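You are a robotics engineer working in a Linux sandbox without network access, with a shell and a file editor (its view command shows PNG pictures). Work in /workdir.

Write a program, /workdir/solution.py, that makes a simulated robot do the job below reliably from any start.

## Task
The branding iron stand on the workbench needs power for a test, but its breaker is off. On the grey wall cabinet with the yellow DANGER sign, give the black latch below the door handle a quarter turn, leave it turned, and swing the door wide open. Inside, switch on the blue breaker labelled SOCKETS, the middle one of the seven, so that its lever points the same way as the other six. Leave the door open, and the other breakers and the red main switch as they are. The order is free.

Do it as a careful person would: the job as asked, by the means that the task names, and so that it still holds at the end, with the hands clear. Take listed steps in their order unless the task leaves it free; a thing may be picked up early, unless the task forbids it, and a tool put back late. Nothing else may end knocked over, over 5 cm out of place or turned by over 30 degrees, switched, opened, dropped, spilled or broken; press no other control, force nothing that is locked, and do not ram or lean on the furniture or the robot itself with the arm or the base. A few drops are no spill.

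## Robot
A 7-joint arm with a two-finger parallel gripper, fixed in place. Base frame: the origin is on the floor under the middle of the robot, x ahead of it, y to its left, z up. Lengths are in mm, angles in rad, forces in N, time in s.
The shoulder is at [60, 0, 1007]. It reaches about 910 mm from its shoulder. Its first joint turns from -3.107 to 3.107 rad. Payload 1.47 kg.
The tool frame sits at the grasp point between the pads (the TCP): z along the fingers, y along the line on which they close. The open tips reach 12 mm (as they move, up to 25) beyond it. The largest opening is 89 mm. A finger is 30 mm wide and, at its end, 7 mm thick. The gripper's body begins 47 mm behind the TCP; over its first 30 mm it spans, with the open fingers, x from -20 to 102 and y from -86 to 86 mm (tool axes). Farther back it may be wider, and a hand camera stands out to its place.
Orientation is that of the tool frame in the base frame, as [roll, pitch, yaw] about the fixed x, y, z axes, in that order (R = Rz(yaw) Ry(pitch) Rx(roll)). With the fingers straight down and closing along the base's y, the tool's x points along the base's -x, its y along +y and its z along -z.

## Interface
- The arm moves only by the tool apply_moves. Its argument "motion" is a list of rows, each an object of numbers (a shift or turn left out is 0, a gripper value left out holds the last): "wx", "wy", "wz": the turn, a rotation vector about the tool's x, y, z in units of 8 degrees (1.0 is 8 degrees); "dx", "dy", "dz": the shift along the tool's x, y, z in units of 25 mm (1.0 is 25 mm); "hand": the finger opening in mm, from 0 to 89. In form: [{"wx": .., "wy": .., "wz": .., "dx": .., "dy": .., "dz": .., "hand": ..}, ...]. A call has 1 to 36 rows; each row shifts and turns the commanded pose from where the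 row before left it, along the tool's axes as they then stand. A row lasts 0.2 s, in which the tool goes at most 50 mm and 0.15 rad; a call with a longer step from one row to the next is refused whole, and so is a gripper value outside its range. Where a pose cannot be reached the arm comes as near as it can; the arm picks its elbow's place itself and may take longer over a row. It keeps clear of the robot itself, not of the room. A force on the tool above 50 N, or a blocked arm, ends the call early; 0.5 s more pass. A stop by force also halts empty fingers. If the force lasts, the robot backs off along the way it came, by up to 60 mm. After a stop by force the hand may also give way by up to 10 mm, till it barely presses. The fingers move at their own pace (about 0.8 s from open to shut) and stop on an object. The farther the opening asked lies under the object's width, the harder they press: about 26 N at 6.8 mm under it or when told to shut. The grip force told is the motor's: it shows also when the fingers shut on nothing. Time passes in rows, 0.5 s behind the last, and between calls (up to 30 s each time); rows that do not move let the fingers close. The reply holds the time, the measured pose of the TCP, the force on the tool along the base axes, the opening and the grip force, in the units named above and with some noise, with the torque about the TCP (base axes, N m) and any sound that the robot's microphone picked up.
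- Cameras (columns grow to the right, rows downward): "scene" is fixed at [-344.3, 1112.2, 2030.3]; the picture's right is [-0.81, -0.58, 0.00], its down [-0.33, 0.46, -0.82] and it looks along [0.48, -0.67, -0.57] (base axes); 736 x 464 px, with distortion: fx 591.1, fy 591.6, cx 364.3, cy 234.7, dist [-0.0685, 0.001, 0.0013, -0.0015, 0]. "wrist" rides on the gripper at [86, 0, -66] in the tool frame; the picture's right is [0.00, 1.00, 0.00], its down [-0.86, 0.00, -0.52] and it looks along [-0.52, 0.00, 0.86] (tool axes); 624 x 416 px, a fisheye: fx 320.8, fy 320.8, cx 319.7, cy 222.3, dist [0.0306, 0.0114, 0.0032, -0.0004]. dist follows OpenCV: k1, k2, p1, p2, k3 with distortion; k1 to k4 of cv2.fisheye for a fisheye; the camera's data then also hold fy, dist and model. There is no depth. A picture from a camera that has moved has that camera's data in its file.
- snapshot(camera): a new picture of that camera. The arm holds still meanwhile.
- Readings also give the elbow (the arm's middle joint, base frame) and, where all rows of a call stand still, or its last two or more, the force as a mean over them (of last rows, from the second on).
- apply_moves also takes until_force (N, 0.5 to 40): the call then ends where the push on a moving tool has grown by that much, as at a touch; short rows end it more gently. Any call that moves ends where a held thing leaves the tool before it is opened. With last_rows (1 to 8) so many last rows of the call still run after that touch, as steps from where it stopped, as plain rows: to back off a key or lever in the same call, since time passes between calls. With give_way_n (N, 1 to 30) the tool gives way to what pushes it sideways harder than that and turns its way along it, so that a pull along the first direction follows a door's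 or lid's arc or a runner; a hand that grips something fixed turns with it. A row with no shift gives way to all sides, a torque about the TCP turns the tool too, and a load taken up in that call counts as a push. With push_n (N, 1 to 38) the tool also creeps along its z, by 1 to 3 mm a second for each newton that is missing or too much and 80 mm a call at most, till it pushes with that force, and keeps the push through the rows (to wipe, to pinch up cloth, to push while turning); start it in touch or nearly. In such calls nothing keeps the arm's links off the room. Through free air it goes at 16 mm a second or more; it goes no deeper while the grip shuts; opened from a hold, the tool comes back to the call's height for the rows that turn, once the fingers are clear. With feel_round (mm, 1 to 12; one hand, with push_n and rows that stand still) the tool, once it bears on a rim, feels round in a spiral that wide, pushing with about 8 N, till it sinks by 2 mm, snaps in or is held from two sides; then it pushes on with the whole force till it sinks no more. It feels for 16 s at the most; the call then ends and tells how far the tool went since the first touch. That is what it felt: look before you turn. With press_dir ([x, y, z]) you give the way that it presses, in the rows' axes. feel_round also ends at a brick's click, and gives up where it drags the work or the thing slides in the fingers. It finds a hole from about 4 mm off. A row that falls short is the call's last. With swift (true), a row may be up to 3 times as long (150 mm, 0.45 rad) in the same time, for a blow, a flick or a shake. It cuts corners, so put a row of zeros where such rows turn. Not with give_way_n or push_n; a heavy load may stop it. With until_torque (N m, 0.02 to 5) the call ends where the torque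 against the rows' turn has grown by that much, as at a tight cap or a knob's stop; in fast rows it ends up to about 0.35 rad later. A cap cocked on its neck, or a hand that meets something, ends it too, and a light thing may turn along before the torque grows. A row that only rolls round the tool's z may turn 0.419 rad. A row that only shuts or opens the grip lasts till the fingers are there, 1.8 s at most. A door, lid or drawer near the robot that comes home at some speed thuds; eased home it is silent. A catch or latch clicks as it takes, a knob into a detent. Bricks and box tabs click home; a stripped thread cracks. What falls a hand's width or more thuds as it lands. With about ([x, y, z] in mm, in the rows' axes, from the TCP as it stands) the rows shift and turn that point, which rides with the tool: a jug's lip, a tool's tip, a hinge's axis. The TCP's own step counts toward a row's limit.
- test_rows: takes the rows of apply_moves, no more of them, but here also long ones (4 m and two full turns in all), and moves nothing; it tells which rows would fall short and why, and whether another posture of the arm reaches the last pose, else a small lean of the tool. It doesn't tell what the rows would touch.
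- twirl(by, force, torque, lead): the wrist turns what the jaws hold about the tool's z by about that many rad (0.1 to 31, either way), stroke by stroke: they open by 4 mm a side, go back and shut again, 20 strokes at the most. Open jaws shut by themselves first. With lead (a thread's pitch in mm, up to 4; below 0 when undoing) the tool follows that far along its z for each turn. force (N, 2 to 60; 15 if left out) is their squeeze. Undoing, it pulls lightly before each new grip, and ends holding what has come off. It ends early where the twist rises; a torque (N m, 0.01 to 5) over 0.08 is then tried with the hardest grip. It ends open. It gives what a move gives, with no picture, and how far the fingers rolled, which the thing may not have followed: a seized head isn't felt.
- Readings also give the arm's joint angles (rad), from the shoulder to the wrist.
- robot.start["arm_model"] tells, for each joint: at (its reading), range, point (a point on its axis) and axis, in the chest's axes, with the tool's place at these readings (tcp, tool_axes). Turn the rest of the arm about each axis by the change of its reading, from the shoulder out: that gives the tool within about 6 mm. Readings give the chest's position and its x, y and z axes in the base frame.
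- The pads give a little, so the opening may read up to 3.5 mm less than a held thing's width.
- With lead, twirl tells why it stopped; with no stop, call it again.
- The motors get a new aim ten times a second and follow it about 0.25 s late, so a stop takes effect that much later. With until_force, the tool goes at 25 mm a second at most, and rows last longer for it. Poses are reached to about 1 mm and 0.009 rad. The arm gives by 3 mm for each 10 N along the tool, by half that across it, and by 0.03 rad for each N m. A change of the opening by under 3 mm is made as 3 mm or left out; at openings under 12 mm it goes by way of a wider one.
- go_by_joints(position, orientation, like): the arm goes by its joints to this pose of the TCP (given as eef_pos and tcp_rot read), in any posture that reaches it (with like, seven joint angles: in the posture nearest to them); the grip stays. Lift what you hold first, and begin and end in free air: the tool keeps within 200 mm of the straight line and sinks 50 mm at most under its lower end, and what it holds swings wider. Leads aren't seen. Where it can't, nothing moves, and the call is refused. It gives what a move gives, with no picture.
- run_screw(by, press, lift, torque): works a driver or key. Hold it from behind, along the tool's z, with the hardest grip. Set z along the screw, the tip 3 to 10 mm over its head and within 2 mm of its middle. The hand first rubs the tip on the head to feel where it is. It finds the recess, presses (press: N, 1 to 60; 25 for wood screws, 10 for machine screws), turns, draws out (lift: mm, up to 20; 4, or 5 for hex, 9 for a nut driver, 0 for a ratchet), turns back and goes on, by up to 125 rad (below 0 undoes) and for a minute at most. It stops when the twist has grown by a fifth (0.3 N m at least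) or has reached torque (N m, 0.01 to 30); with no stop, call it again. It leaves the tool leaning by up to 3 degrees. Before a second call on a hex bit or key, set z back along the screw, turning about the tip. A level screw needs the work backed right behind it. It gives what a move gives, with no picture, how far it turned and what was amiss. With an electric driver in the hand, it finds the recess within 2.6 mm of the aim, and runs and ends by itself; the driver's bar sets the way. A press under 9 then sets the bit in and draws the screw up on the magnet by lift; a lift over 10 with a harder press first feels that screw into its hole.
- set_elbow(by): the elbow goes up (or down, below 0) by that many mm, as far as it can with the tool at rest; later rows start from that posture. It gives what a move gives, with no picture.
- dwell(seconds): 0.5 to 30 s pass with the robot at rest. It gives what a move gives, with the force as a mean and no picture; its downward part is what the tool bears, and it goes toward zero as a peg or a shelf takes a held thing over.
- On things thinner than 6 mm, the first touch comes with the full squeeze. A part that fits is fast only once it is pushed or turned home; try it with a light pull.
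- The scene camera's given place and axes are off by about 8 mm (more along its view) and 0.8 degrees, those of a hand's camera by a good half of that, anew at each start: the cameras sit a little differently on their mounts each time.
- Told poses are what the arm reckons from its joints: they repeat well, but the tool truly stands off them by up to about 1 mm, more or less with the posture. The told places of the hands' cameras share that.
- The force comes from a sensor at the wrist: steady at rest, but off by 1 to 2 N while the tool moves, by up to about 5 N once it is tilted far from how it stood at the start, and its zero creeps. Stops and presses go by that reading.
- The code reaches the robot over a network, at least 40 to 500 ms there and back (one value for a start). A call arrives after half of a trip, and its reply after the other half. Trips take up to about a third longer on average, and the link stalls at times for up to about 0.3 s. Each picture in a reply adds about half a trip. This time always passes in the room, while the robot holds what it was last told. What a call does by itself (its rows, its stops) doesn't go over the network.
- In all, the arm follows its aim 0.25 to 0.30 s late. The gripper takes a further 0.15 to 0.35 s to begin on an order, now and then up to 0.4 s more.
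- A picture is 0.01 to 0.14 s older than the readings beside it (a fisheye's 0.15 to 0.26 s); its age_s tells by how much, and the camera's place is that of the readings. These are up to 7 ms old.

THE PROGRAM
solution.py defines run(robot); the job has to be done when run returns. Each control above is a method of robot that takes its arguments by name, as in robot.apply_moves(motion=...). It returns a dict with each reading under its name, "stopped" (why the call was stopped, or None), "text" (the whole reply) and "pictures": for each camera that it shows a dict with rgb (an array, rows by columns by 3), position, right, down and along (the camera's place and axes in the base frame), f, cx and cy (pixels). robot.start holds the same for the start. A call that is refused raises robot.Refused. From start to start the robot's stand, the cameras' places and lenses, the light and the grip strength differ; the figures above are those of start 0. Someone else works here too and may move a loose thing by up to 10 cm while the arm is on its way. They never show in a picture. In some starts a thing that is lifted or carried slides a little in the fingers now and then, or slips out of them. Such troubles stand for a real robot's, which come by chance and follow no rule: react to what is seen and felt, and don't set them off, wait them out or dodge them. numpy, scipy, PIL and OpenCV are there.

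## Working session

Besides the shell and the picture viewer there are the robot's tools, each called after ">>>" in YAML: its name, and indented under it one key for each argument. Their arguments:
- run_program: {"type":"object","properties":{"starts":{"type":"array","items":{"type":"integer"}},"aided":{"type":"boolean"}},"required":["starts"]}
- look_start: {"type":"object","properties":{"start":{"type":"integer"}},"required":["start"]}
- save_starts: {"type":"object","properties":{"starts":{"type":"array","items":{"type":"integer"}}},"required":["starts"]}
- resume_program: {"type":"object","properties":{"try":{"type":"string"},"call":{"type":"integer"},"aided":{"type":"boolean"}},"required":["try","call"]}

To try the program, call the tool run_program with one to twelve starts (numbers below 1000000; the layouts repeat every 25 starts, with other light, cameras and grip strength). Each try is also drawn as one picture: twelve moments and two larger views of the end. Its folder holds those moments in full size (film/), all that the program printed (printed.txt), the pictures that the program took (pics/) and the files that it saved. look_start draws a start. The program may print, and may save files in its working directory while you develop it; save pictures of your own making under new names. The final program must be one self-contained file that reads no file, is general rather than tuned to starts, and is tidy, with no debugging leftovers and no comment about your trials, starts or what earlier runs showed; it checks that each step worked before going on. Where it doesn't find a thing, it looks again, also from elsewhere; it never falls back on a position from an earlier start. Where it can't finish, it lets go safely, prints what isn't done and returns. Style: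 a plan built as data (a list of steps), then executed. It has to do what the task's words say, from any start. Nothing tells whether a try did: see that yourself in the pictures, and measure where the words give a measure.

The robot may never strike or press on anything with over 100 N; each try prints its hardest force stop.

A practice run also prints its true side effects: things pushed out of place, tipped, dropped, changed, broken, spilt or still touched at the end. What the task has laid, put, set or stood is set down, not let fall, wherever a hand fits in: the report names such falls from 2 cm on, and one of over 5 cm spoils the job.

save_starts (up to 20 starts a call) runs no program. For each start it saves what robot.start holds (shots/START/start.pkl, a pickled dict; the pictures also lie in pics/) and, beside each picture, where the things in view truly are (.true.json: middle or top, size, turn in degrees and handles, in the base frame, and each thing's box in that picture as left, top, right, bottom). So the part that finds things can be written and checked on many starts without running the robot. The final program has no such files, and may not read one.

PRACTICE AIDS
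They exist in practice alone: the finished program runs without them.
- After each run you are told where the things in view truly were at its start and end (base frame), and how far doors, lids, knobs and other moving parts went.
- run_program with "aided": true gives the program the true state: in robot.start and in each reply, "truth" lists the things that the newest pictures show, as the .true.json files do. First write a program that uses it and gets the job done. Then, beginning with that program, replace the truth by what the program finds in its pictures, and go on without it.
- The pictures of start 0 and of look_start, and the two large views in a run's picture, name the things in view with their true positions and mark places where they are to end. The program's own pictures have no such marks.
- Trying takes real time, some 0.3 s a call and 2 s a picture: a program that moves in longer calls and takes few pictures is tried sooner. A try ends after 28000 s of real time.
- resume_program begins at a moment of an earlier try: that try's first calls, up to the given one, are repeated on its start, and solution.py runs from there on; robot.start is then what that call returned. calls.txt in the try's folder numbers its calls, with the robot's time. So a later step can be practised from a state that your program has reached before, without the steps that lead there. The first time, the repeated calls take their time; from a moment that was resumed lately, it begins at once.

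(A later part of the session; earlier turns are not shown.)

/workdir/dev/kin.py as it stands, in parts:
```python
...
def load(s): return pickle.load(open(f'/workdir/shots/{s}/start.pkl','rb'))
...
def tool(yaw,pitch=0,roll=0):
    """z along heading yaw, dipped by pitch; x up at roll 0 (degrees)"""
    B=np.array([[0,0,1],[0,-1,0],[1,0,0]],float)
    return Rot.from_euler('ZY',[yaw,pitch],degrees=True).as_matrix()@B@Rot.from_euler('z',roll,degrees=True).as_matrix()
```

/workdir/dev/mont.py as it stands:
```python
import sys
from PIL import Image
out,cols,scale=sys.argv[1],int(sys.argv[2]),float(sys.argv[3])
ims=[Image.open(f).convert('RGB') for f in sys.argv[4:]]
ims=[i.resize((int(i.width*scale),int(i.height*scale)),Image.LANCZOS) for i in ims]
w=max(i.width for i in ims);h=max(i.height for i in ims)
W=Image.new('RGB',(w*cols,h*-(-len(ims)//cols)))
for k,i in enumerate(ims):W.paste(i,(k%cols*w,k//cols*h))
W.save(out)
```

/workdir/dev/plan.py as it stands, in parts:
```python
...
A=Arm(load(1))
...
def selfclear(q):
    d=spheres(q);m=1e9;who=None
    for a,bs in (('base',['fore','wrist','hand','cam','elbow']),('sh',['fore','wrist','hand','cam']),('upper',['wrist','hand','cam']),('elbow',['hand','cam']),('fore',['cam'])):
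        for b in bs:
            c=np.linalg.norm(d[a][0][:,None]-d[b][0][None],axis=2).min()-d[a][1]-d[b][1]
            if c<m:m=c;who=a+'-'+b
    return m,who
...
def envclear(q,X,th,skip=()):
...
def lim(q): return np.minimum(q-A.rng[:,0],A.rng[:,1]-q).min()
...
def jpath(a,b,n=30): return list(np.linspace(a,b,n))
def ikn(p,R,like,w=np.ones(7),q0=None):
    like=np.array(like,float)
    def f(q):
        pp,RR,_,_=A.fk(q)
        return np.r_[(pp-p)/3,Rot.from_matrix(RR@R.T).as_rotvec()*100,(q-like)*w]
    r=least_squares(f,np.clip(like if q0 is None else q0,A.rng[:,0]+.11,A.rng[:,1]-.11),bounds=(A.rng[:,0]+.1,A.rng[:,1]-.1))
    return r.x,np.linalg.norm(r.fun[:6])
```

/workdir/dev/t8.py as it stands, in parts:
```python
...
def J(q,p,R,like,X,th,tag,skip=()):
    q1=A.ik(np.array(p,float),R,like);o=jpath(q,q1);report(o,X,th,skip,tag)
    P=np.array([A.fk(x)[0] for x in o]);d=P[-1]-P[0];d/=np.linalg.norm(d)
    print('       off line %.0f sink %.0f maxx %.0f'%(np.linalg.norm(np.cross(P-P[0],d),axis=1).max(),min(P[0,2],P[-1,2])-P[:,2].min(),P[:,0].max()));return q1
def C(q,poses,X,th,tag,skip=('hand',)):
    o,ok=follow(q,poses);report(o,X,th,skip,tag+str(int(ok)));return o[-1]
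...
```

View /workdir/pics/a.png

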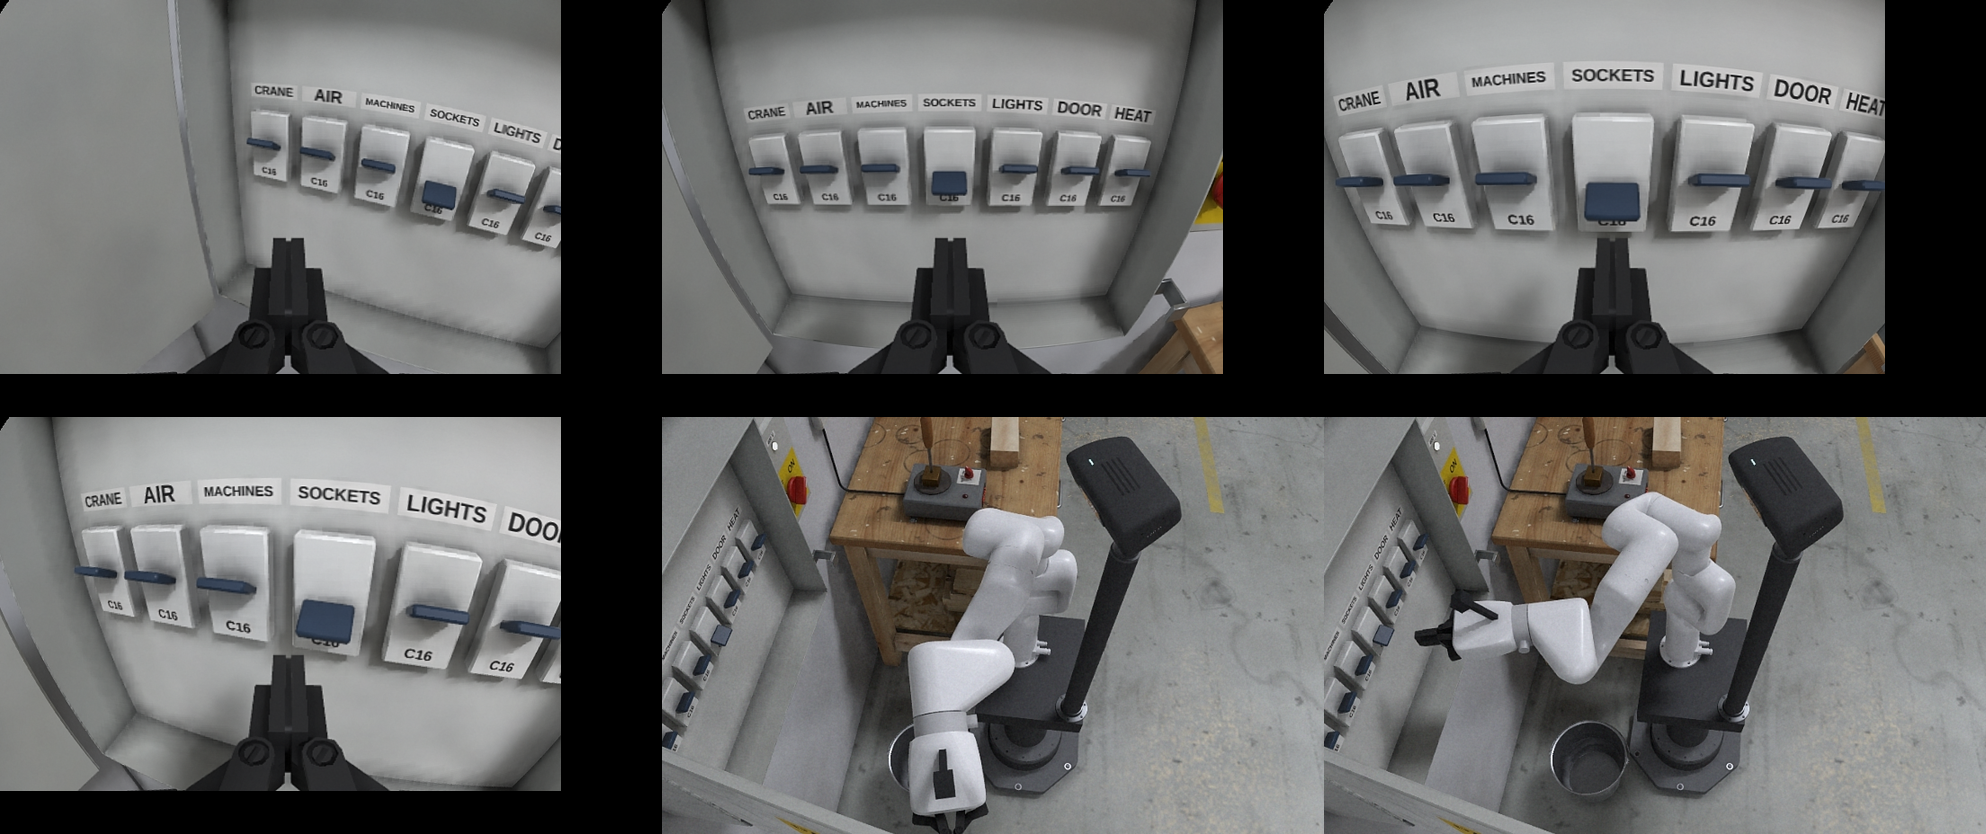

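```bash
cd /workdir/dev; cat > t10.py <<'E'
from t8 import *
rng=np.random.default_rng(0)
starts=[np.array(load(s)['joint angles']) for s in (0,1,18)]
# further postures along the self-motion of the start pose
p,R,_,_=A.fk(starts[0])
for j1 in (-2,-1,-.5):
    q=starts[0].copy();q[0]=j1;q,e=ikn(p,R,q,np.array([10,.1,.1,.1,.1,.1,.1]));print(q,envclear(q,622,0))
def cost(q0,via):
    m=1e9
    for x in jpath(q0,via,14)[1:]:
        p,R,P,_=A.fk(x)
        m=min(m,envclear(x,522,0)[0],selfclear(x)[0]-5,(400-p[0])*2,lim(x)*300)
    return m
best=[]
for i in range(1500):
    via=np.array([.4,-.35,-.4,1.4,0,1.9,0])+rng.normal(size=7)*[.5,.25,.5,.3,.2,.3,.3]
    best.append((min(cost(q,via) for q in starts),via))
best.sort(key=lambda t:-t[0])
for s,v in best[:8]:
    p,R,P,_=A.fk(v);print(round(s),v,p,R[:,2],[round(cost(q,v)) for q in starts])
E
OMP_NUM_THREADS=1 python3 t10.py
```

```text
[-2.   -1.13  0.48  1.63  0.73  2.46  1.97] (np.float64(76.40486821302892), 'sh-bench')
[-1.   -0.69  0.49  1.73  0.34  2.01  2.68] (np.float64(14.042878761473617), 'upper-mast')
[-0.5  -0.57  0.28  1.75  0.16  1.94  2.93] (np.float64(15.89345261487837), 'elbow-mast')
31 [-0.43  0.04  0.09  1.43 -0.24  2.56  0.56] [ 283.44 -130.53 1198.72] [-0.78  0.14 -0.61] [31, 49, 50]
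31 [-0.54  0.01 -0.05  1.36 -0.01  2.21  0.27] [ 341.24 -189.54 1190.49] [-0.35  0.23 -0.91] [31, 50, 50]
26 [-0.34  0.   -0.17  1.89  0.11  1.87  0.04] [ 352.69 -134.22 1021.02] [-0.46  0.37 -0.81] [26, 29, 30]
25 [-1.01 -0.32 -0.27  1.62 -0.11  1.51 -0.48] [ 141.48 -416.87 1252.98] [ 0.06 -0.31 -0.95] [25, 50, 56]
23 [-0.47 -0.25  0.26  1.45 -0.13  2.23 -0.3 ] [ 322.83  -74.5  1243.14] [-0.33 -0.09 -0.94] [23, 54, 60]
23 [-0.44 -0.1  -0.15  1.58  0.05  1.96  0.28] [ 364.09 -186.32 1156.55] [-0.21  0.21 -0.96] [23, 45, 51]
22 [-0.79  0.02 -0.97  1.1  -0.06  1.99 -0.36] [ -26.66 -405.91 1278.74] [-0.08 -0.03 -1.  ] [22, 45, 49]
22 [-0.23 -0.23  0.63  1.02  0.07  1.79  0.37] [ 387.68  214.47 1411.65] [ 0.48  0.14 -0.87] [22, 25, 25]
```

```bash
cd /workdir/dev; cat > t10.py <<'E'
from t8 import *
starts=[(np.array(load(s)['joint angles']),X) for s,X in ((0,622),(1,522),(18,572))]
for y,z,x in ((-150,1330,340),(-220,1330,340),(-260,1330,300)):
    print('---',x,y,z)
    for q,X in starts:
        p,R,_,_=A.fk(q)
        q=C(q,[((x,y,z),R)],X,0,'side',())
        b=np.arctan2(y,x-60)
        q=J(q,(x,y,z),tool(np.degrees(b),85,0),[b,-.1,0,1.1,0,2.2,0],X,0,'via')
E
OMP_NUM_THREADS=1 python3 t10.py
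```

```text
--- 340 -150 1330
side1    lim 0.64 self 67 fore-cam env 54 elbow-mast [-1.81 -0.24  0.93  1.    0.25  2.27  2.41] [ 110.1    27.91 1299.1 ]
via      lim 0.64 self 67 fore-cam env 80 fore-head [-0.49 -0.21  0.    1.15  0.    2.12  0.  ] [  50.98    4.61 1304.53]
       off line 15 sink 0 maxx 340
side0    lim 0.04 self 62 fore-cam env 82 sh-mast [ 0.78 -0.49 -0.55  1.41 -0.3   2.14 -3.02] [   8.75  -89.08 1286.48]
via      lim 0.04 self 62 fore-cam env 78 sh-mast [-0.49 -0.21  0.    1.15  0.    2.12  0.  ] [  50.98    4.61 1304.53]
       off line 21 sink 0 maxx 340
side0    lim 0.01 self 52 fore-cam env 86 sh-mast [ 1.08 -0.5  -0.75  1.21 -0.44  2.26 -3.04] [  40.87 -110.93 1282.68]
via      lim 0.01 self 52 fore-cam env 79 sh-mast [-0.49 -0.21  0.    1.15  0.    2.12  0.  ] [  50.98    4.61 1304.53]
       off line 41 sink 0 maxx 340
--- 340 -220 1330
side1    lim 0.47 self 61 fore-cam env 54 elbow-mast [-1.68  0.12  1.22  0.81 -0.15  2.28  2.58] [ 103.36  -58.81 1295.63]
via      lim 0.47 self 61 fore-cam env 96 sh-bench [-0.67 -0.08  0.    1.01 -0.    2.12  0.  ] [  83.37  -18.59 1303.2 ]
       off line 20 sink 10 maxx 357
side0    lim 0.02 self 64 fore-cam env 82 sh-mast [ 0.77 -0.53 -0.56  1.46 -0.32  2.12 -3.04] [   1.36  -96.65 1282.49]
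via      lim 0.02 self 64 fore-cam env 78 sh-mast [-0.67 -0.08  0.    1.01 -0.    2.12  0.  ] [  83.37  -18.59 1303.2 ]
       off line 30 sink 0 maxx 341
side0    lim 0.00 self 53 fore-cam env 86 sh-mast [ 1.11 -0.57 -0.77  1.25 -0.5   2.26 -3.05] [  35.66 -129.71 1273.95]
via      lim 0.00 self 53 fore-cam env 79 sh-mast [-0.67 -0.08  0.    1.01 -0.    2.12  0.  ] [  83.37  -18.59 1303.2 ]
       off line 60 sink 0 maxx 340
--- 300 -260 1330
side1    lim 0.69 self 68 fore-cam env 54 elbow-mast [-1.67  0.07  0.95  0.83 -0.07  2.27  2.37] [  97.27  -54.66 1297.29]
via      lim 0.69 self 68 fore-cam env 97 sh-bench [-0.83 -0.09  0.    1.02 -0.    2.12  0.  ] [  78.41  -20.19 1303.45]
       off line 12 sink 4 maxx 311
side0    lim 0.00 self 62 fore-cam env 82 sh-mast [ 0.77 -0.59 -0.56  1.47 -0.36  2.15 -3.05] [ -10.82 -107.18 1275.66]
via      lim 0.00 self 62 fore-cam env 77 sh-mast [-0.83 -0.09  0.    1.02 -0.    2.12  0.  ] [  78.41  -20.19 1303.45]
       off line 34 sink 0 maxx 313
side0    lim 0.00 self 47 fore-cam env 86 sh-mast [ 1.09 -0.66 -0.71  1.28 -0.56  2.31 -3.05] [  21.19 -146.69 1263.25]
via      lim 0.00 self 47 fore-cam env 78 sh-mast [-0.83 -0.09  0.    1.02 -0.    2.12  0.  ] [  78.41  -20.19 1303.45]
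       off line 68 sink 0 maxx 309
```

```bash
cd /workdir; P=runs/011_start1/pics; python3 dev/mont.py pics/a.png 3 0.85 $P/024_wrist.png $P/027_wrist.png $P/054_wrist.png $P/070_wrist.png $P/075_wrist.png $P/077_wrist.png $P/080_wrist.png $P/092_wrist.png $P/105_wrist.png
```

```text
(no output)
```

View /workdir/pics/a.png

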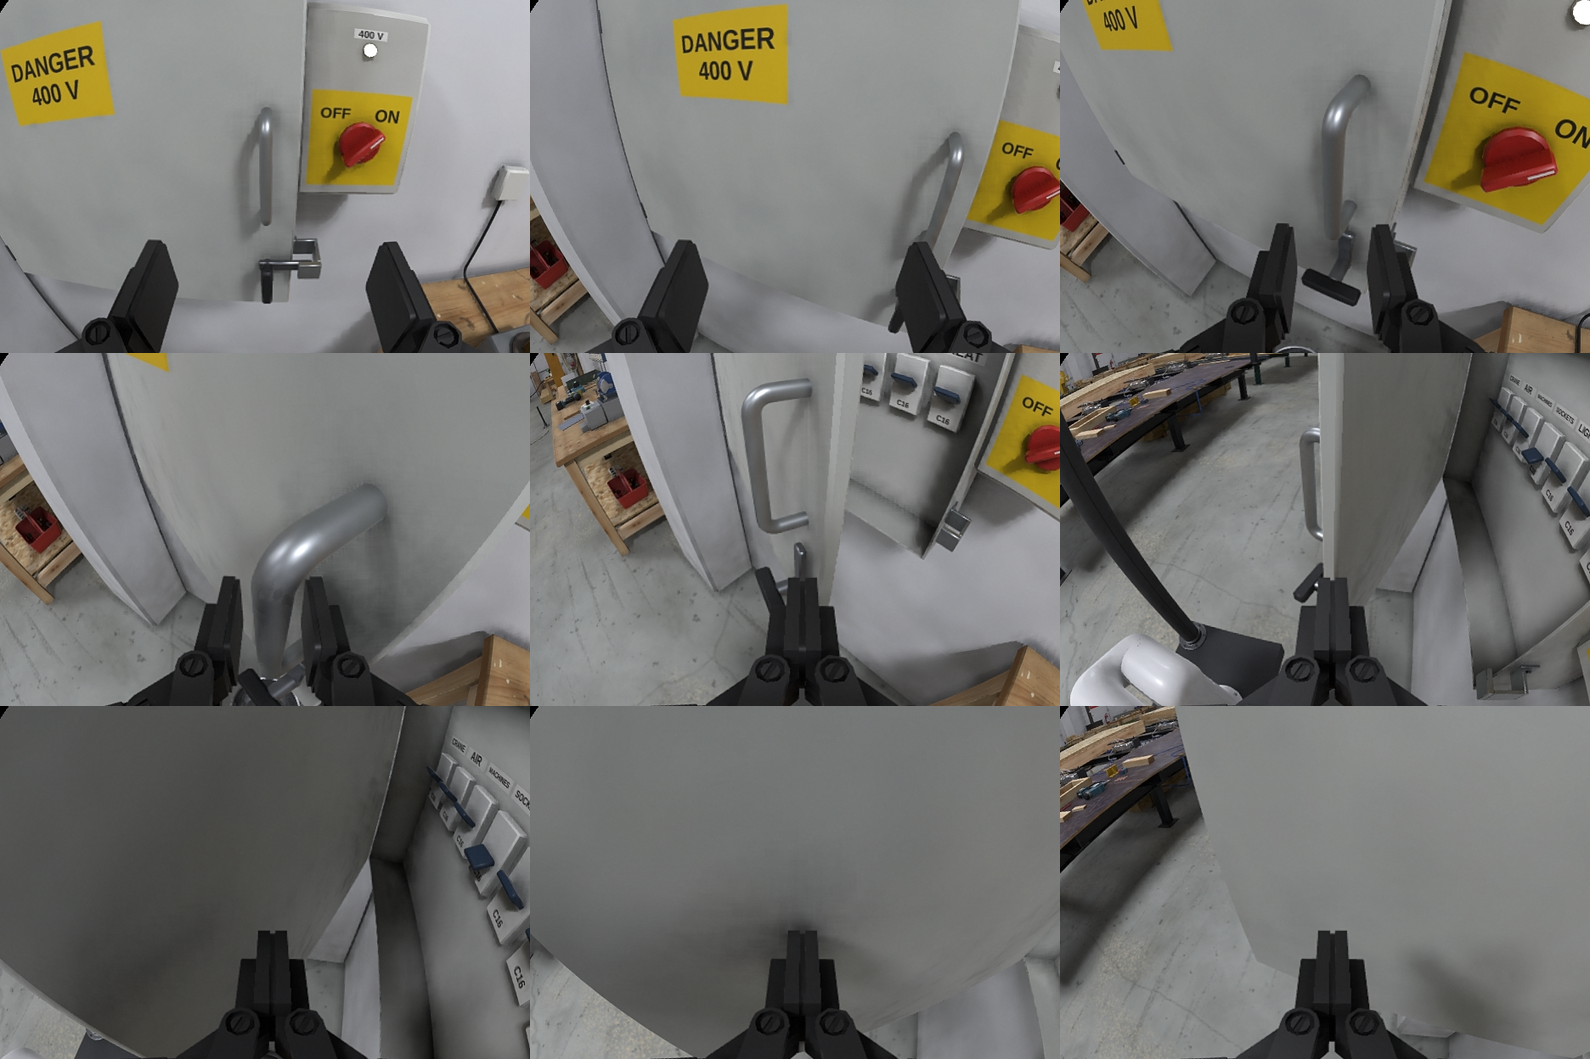

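```bash
cd /workdir; ls; ls dev runs; cat solution.py; echo ------; cat dev/base.py; echo ------; cat dev/kin.py
```

```text
dev
pics
runs
shots
solution.py
start0
dev:
__pycache__
base.py
kin.py
mont.py
o1.txt
o2.txt
plan.py
t1.py
t10.py
t2.py
t3.py
t4.py
t5.py
t6.py
t7.py
t8.py
t9.py

runs:
002_start1
004_start1
005_start1
006_start1
007_start1
008_start1
009_start2
010_start2
011_start1
import sys
sys.path.insert(0,'/workdir/dev')
from base import *
from plan import door,A
def run(robot):
    h=H(robot)
    X=robot.start['truth'][0]['pivot'][0]
    J=h.travel
    J((330,20,1290),tool(0,70,0),[.3,-.7,-.2,1.8,0,1.7,0],'home')
    J((330,100,1340),tool(0,0),[1.1,-.79,.17,2.34,1.69,-1.22,-1.58],'look1');h.snap()
    h.move([((340,170,1340),tool(25))],'look1b');h.snap()
    J((X-130,105,1220),tool(0),[.8,-.6,.05,2.75,1.2,-1.0,-.9],'look2');h.snap()
    h.move([((X-85,105,1150),tool(0))],'l1',hand=40);h.snap()
    h.move([((X-47,105,1150),tool(0))],'l2',until_force=8,step=5)
    h.grip(0)
    p,R=h.pose()
    for a in (30,60,85,90,94,98):
        h.move([(p,tool(0,0,-a))],'turn',turn=.08);print(h.last['text'].split('chest axes')[1][60:]);
    h.grip(40)
    h.move([((X-85,105,1150),tool(0,0,-90)),((X-130,105,1260),tool(0,0,-30))],'back');h.snap()
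    Rh=tool(25,18);g=door(X,0,524,38)
    J(g-Rh[:,2]*70,Rh,[.3,-.98,-.1,2.42,.35,.5,-.45],'preh');h.grip(34);h.snap()
    h.move([(g,Rh)],'h1',until_force=8,step=5);h.snap()
    h.grip(0)
    th=22;ths=np.linspace(0,th,8)
    for t in ths[1:]: h.move([(door(X,t,524,38),tool(25+t*5/22,18))],'pull',step=10)
    h.snap();h.snap('scene');h.grip(28);h.snap()
    Re=tool(30,18);Rp=tool(100,15)
    h.move([(door(X,th,524,38)-Re[:,2]*42,Re)],'off',step=10);h.snap()
    h.move([(door(X,th,640,55),tool(45,18))],'round',hand=0);h.snap()
    h.move([(door(X,th,650,-65,1340),Rp)],'round');h.snap();h.snap('scene')
    h.move([(door(X,th,500,-65,1340),Rp)],'in');h.snap();h.snap('scene')
    ths=np.linspace(th,100,13)
    for t,u in zip(ths,np.linspace(0,1,13)):
        h.move([(door(X,t,500-100*u,-40,1340),tool(100+5*u,15))],'push%d'%t,step=12);
        if int(u*12+.5)%3==0: h.snap();print([(t['name'][-12:],t.get('now')) for t in h.shots[-1][1]['truth']])
    h.snap('scene')
    h.move([(door(X,100,380,-120,1340),tool(100,15))],'away');h.snap()
    J((X-150,420,1340),tool(25,0),[.9,0,0,1.7,1.3,-.4,-1.3],'look3');h.snap()
    h.move([((X-120,350,1340),tool(0))],'look4');print(h.snap()['truth'])
    h.move([((X-20,350,1300),tool(0))],'look5');h.snap()
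    h.move([((X-20,350,1300),tool(15))],'look6');h.snap();h.snap('scene')
    h.save()
------
import sys, pickle
sys.path.insert(0,'/workdir/dev')
from kin import *
np.set_printoptions(precision=2,suppress=True,linewidth=170)
class H:
    def __init__(s,robot):
        s.r=robot; s.last=robot.start; s.shots=[]
    def pose(s):
        return np.array(s.last['eef_pos'],float),Rot.from_euler('xyz',s.last['tcp_rot']).as_matrix()
    def show(s,tag):
        l=s.last;p,R=s.pose()
        print(tag,'t',l['time_s'],'p',p,'z',R[:,2],'x',R[:,0],'q',l['joint angles'],'el',l['elbow'],'F',l['force'],'T',l['ft_torque'],'w',l['grip_width'],l['grasp_force'],'stop',l['stopped'])
    def rows(s,poses,step=25,turn=.12,hand=None):
        p,R=s.pose();out=[]
        for P,Q in poses:
            P=np.array(P,float);rv=Rot.from_matrix(R.T@Q).as_rotvec()
            n=int(max(1,np.ceil(np.linalg.norm(P-p)/step),np.ceil(np.linalg.norm(rv)/turn)))
            dp=(P-p)/n;dR=Rot.from_rotvec(rv/n).as_matrix()
            for i in range(n):
                d=R.T@dp/25;w=np.degrees(rv/n)/8
                row=dict(dx=d[0],dy=d[1],dz=d[2],wx=w[0],wy=w[1],wz=w[2])
                if hand is not None: row['hand']=hand
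                out.append({k:float(v) for k,v in row.items()});R=R@dR
            p=P
        return out
    def move(s,poses,tag='',step=25,turn=.12,hand=None,text=False,**kw):
        rows=s.rows(poses,step,turn,hand)
        for i in range(0,len(rows),36):
            s.last=s.r.apply_moves(motion=rows[i:i+36],**kw)
            s.show(tag)
            if text: print(s.last['text'])
            if s.last['stopped']: break
        return s.last
    def test(s,poses,step=25,turn=.12):
        r=s.r.test_rows(motion=s.rows(poses,step,turn)[:36]);print('TEST',r['text'],{k:v for k,v in r.items() if k not in('text','pictures')});return r
    def joints(s,p,R,like=None,tag='J'):
        kw={} if like is None else dict(like=[float(x) for x in like])
        s.last=s.r.go_by_joints(position=[float(x) for x in p],orientation=[float(x) for x in Rot.from_matrix(R).as_euler('xyz')],**kw);s.show(tag)
    def grip(s,w):
        s.last=s.r.apply_moves(motion=[dict(hand=w)]);s.show('grip')
    def snap(s,cam='wrist'):
        r=s.r.snapshot(camera=cam);s.shots.append((cam,r));return r
    def save(s): pickle.dump(s.shots,open('shots.pkl','wb'))
    def goq(s,q,n=1,tag='Q'):
        from plan import A
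        q0=np.array(s.last['joint angles'])
        for x in np.linspace(q0,q,n+1)[1:]:
            p,R,_,_=A.fk(x);s.joints(p,R,x,tag);print('    wanted',x)
    def travel(s,p,R,like,tag):
        from plan import A
        q=A.ik(np.array(p,float),R,like);q0=np.array(s.last['joint angles'])
        z=lambda x:(lambda f:np.r_[f[0][2],f[2][3:,2]])(A.fk(x))
        for n in range(1,20):
            Q=np.linspace(q0,q,n+1);Z=np.array([z(x) for x in Q])
            if np.diff(Z,axis=0).min()>-42 and np.abs(q-q0).max()/n<.9:break
        for x in Q[1:]:
            pp,RR,_,_=A.fk(x)
            s.last=s.r.go_by_joints(position=[float(v) for v in pp],orientation=[float(v) for v in Rot.from_matrix(RR).as_euler('xyz')],like=[float(v) for v in x])
            if np.abs(np.array(s.last['joint angles'])-x).max()>.2: print('OTHER',x,s.last['joint angles']);raise SystemExit
        s.show(tag+' hops %d'%n)
import warnings; warnings.filterwarnings('ignore')
------
import numpy as np, pickle, cv2, json
from scipy.spatial.transform import Rotation as Rot
from scipy.optimize import least_squares
def load(s): return pickle.load(open(f'/workdir/shots/{s}/start.pkl','rb'))
def rodr(a,t):
    K=np.array([[0,-a[2],a[1]],[a[2],0,-a[0]],[-a[1],a[0],0]])
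    return np.eye(3)+np.sin(t)*K+(1-np.cos(t))*K@K
class Arm:
    def __init__(s,start):
        m=start['arm_model']; c=np.array(start['chest position'])
        s.at=np.array(m['at']); s.rng=np.array(m['range'])
        s.pt=np.array(m['point'])+c; s.ax=np.array(m['axis']); s.ax/=np.linalg.norm(s.ax,axis=1)[:,None]
        s.tcp=np.array(m['tcp'])+c; s.R=np.array(m['tool_axes']).T
    def fk(s,q):
        R=np.eye(3);t=np.zeros(3);P=[];A=[]
        for i in range(7):
            P.append(R@s.pt[i]+t);A.append(R@s.ax[i])
            r=rodr(s.ax[i],q[i]-s.at[i])
            t=t+R@(s.pt[i]-r@s.pt[i]);R=R@r
        return R@s.tcp+t,R@s.R,np.array(P),np.array(A)
    def jac(s,q):
        p,R,P,A=s.fk(q)
        return p,R,np.vstack([np.cross(A,p-P).T,A.T]),P
    def ik(s,p,R,q0,it=100):
        q=np.array(q0,float);W=np.array([1/300]*3+[1]*3)
        for _ in range(it):
            pp,RR,J,P=s.jac(q)
            e=np.r_[p-pp,Rot.from_matrix(R@RR.T).as_rotvec()]*W
            if np.linalg.norm(e)<1e-4: return q
            J=J*W[:,None]
            d=J.T@np.linalg.solve(J@J.T+1e-3*np.eye(6),e)
            d*=min(1,.3/np.abs(d).max())
            q=np.clip(q+d,s.rng[:,0],s.rng[:,1])
        return None
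def K(c): return np.array([[c['f'],0,c['cx']],[0,c.get('fy',c['f']),c['cy']],[0,0,1.]])
def Rc(c): return np.array([c['right'],c['down'],c['along']],float)
def proj(c,P):
    P=np.atleast_2d(np.array(P,float)); Q=(P-np.array(c['position']))@Rc(c).T
    if c['model']=='fisheye':
        r=np.hypot(Q[:,0],Q[:,1]);th=np.arctan2(r,Q[:,2]);k=c['dist']
        d=th*(1+k[0]*th**2+k[1]*th**4+k[2]*th**6+k[3]*th**8)/np.maximum(r,1e-9)
        return np.c_[c['f']*Q[:,0]*d+c['cx'],c['fy']*Q[:,1]*d+c['cy']]
    return cv2.projectPoints(Q,np.zeros(3),np.zeros(3),K(c),np.array(c['dist'],float))[0][:,0]
def ray(c,uv):
    uv=np.array(uv,float).reshape(-1,1,2)
    if c['model']=='fisheye': n=cv2.fisheye.undistortPoints(uv,K(c),np.array(c['dist'],float))
    else: n=cv2.undistortPoints(uv,K(c),np.array(c['dist'],float))
    d=np.c_[n[:,0],np.ones(len(n))]@Rc(c)
    return d/np.linalg.norm(d,axis=1)[:,None]
def tri(os,ds):
    A=np.zeros((3,3));b=np.zeros(3)
    for o,d in zip(os,ds):
        M=np.eye(3)-np.outer(d,d);A+=M;b+=M@o
    p=np.linalg.solve(A,b)
    return p,[round(float(np.linalg.norm(np.cross(p-o,d))),1) for o,d in zip(os,ds)]
def tool(yaw,pitch=0,roll=0):
    """z along heading yaw, dipped by pitch; x up at roll 0 (degrees)"""
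    B=np.array([[0,0,1],[0,-1,0],[1,0,0]],float)
    return Rot.from_euler('ZY',[yaw,pitch],degrees=True).as_matrix()@B@Rot.from_euler('z',roll,degrees=True).as_matrix()
```

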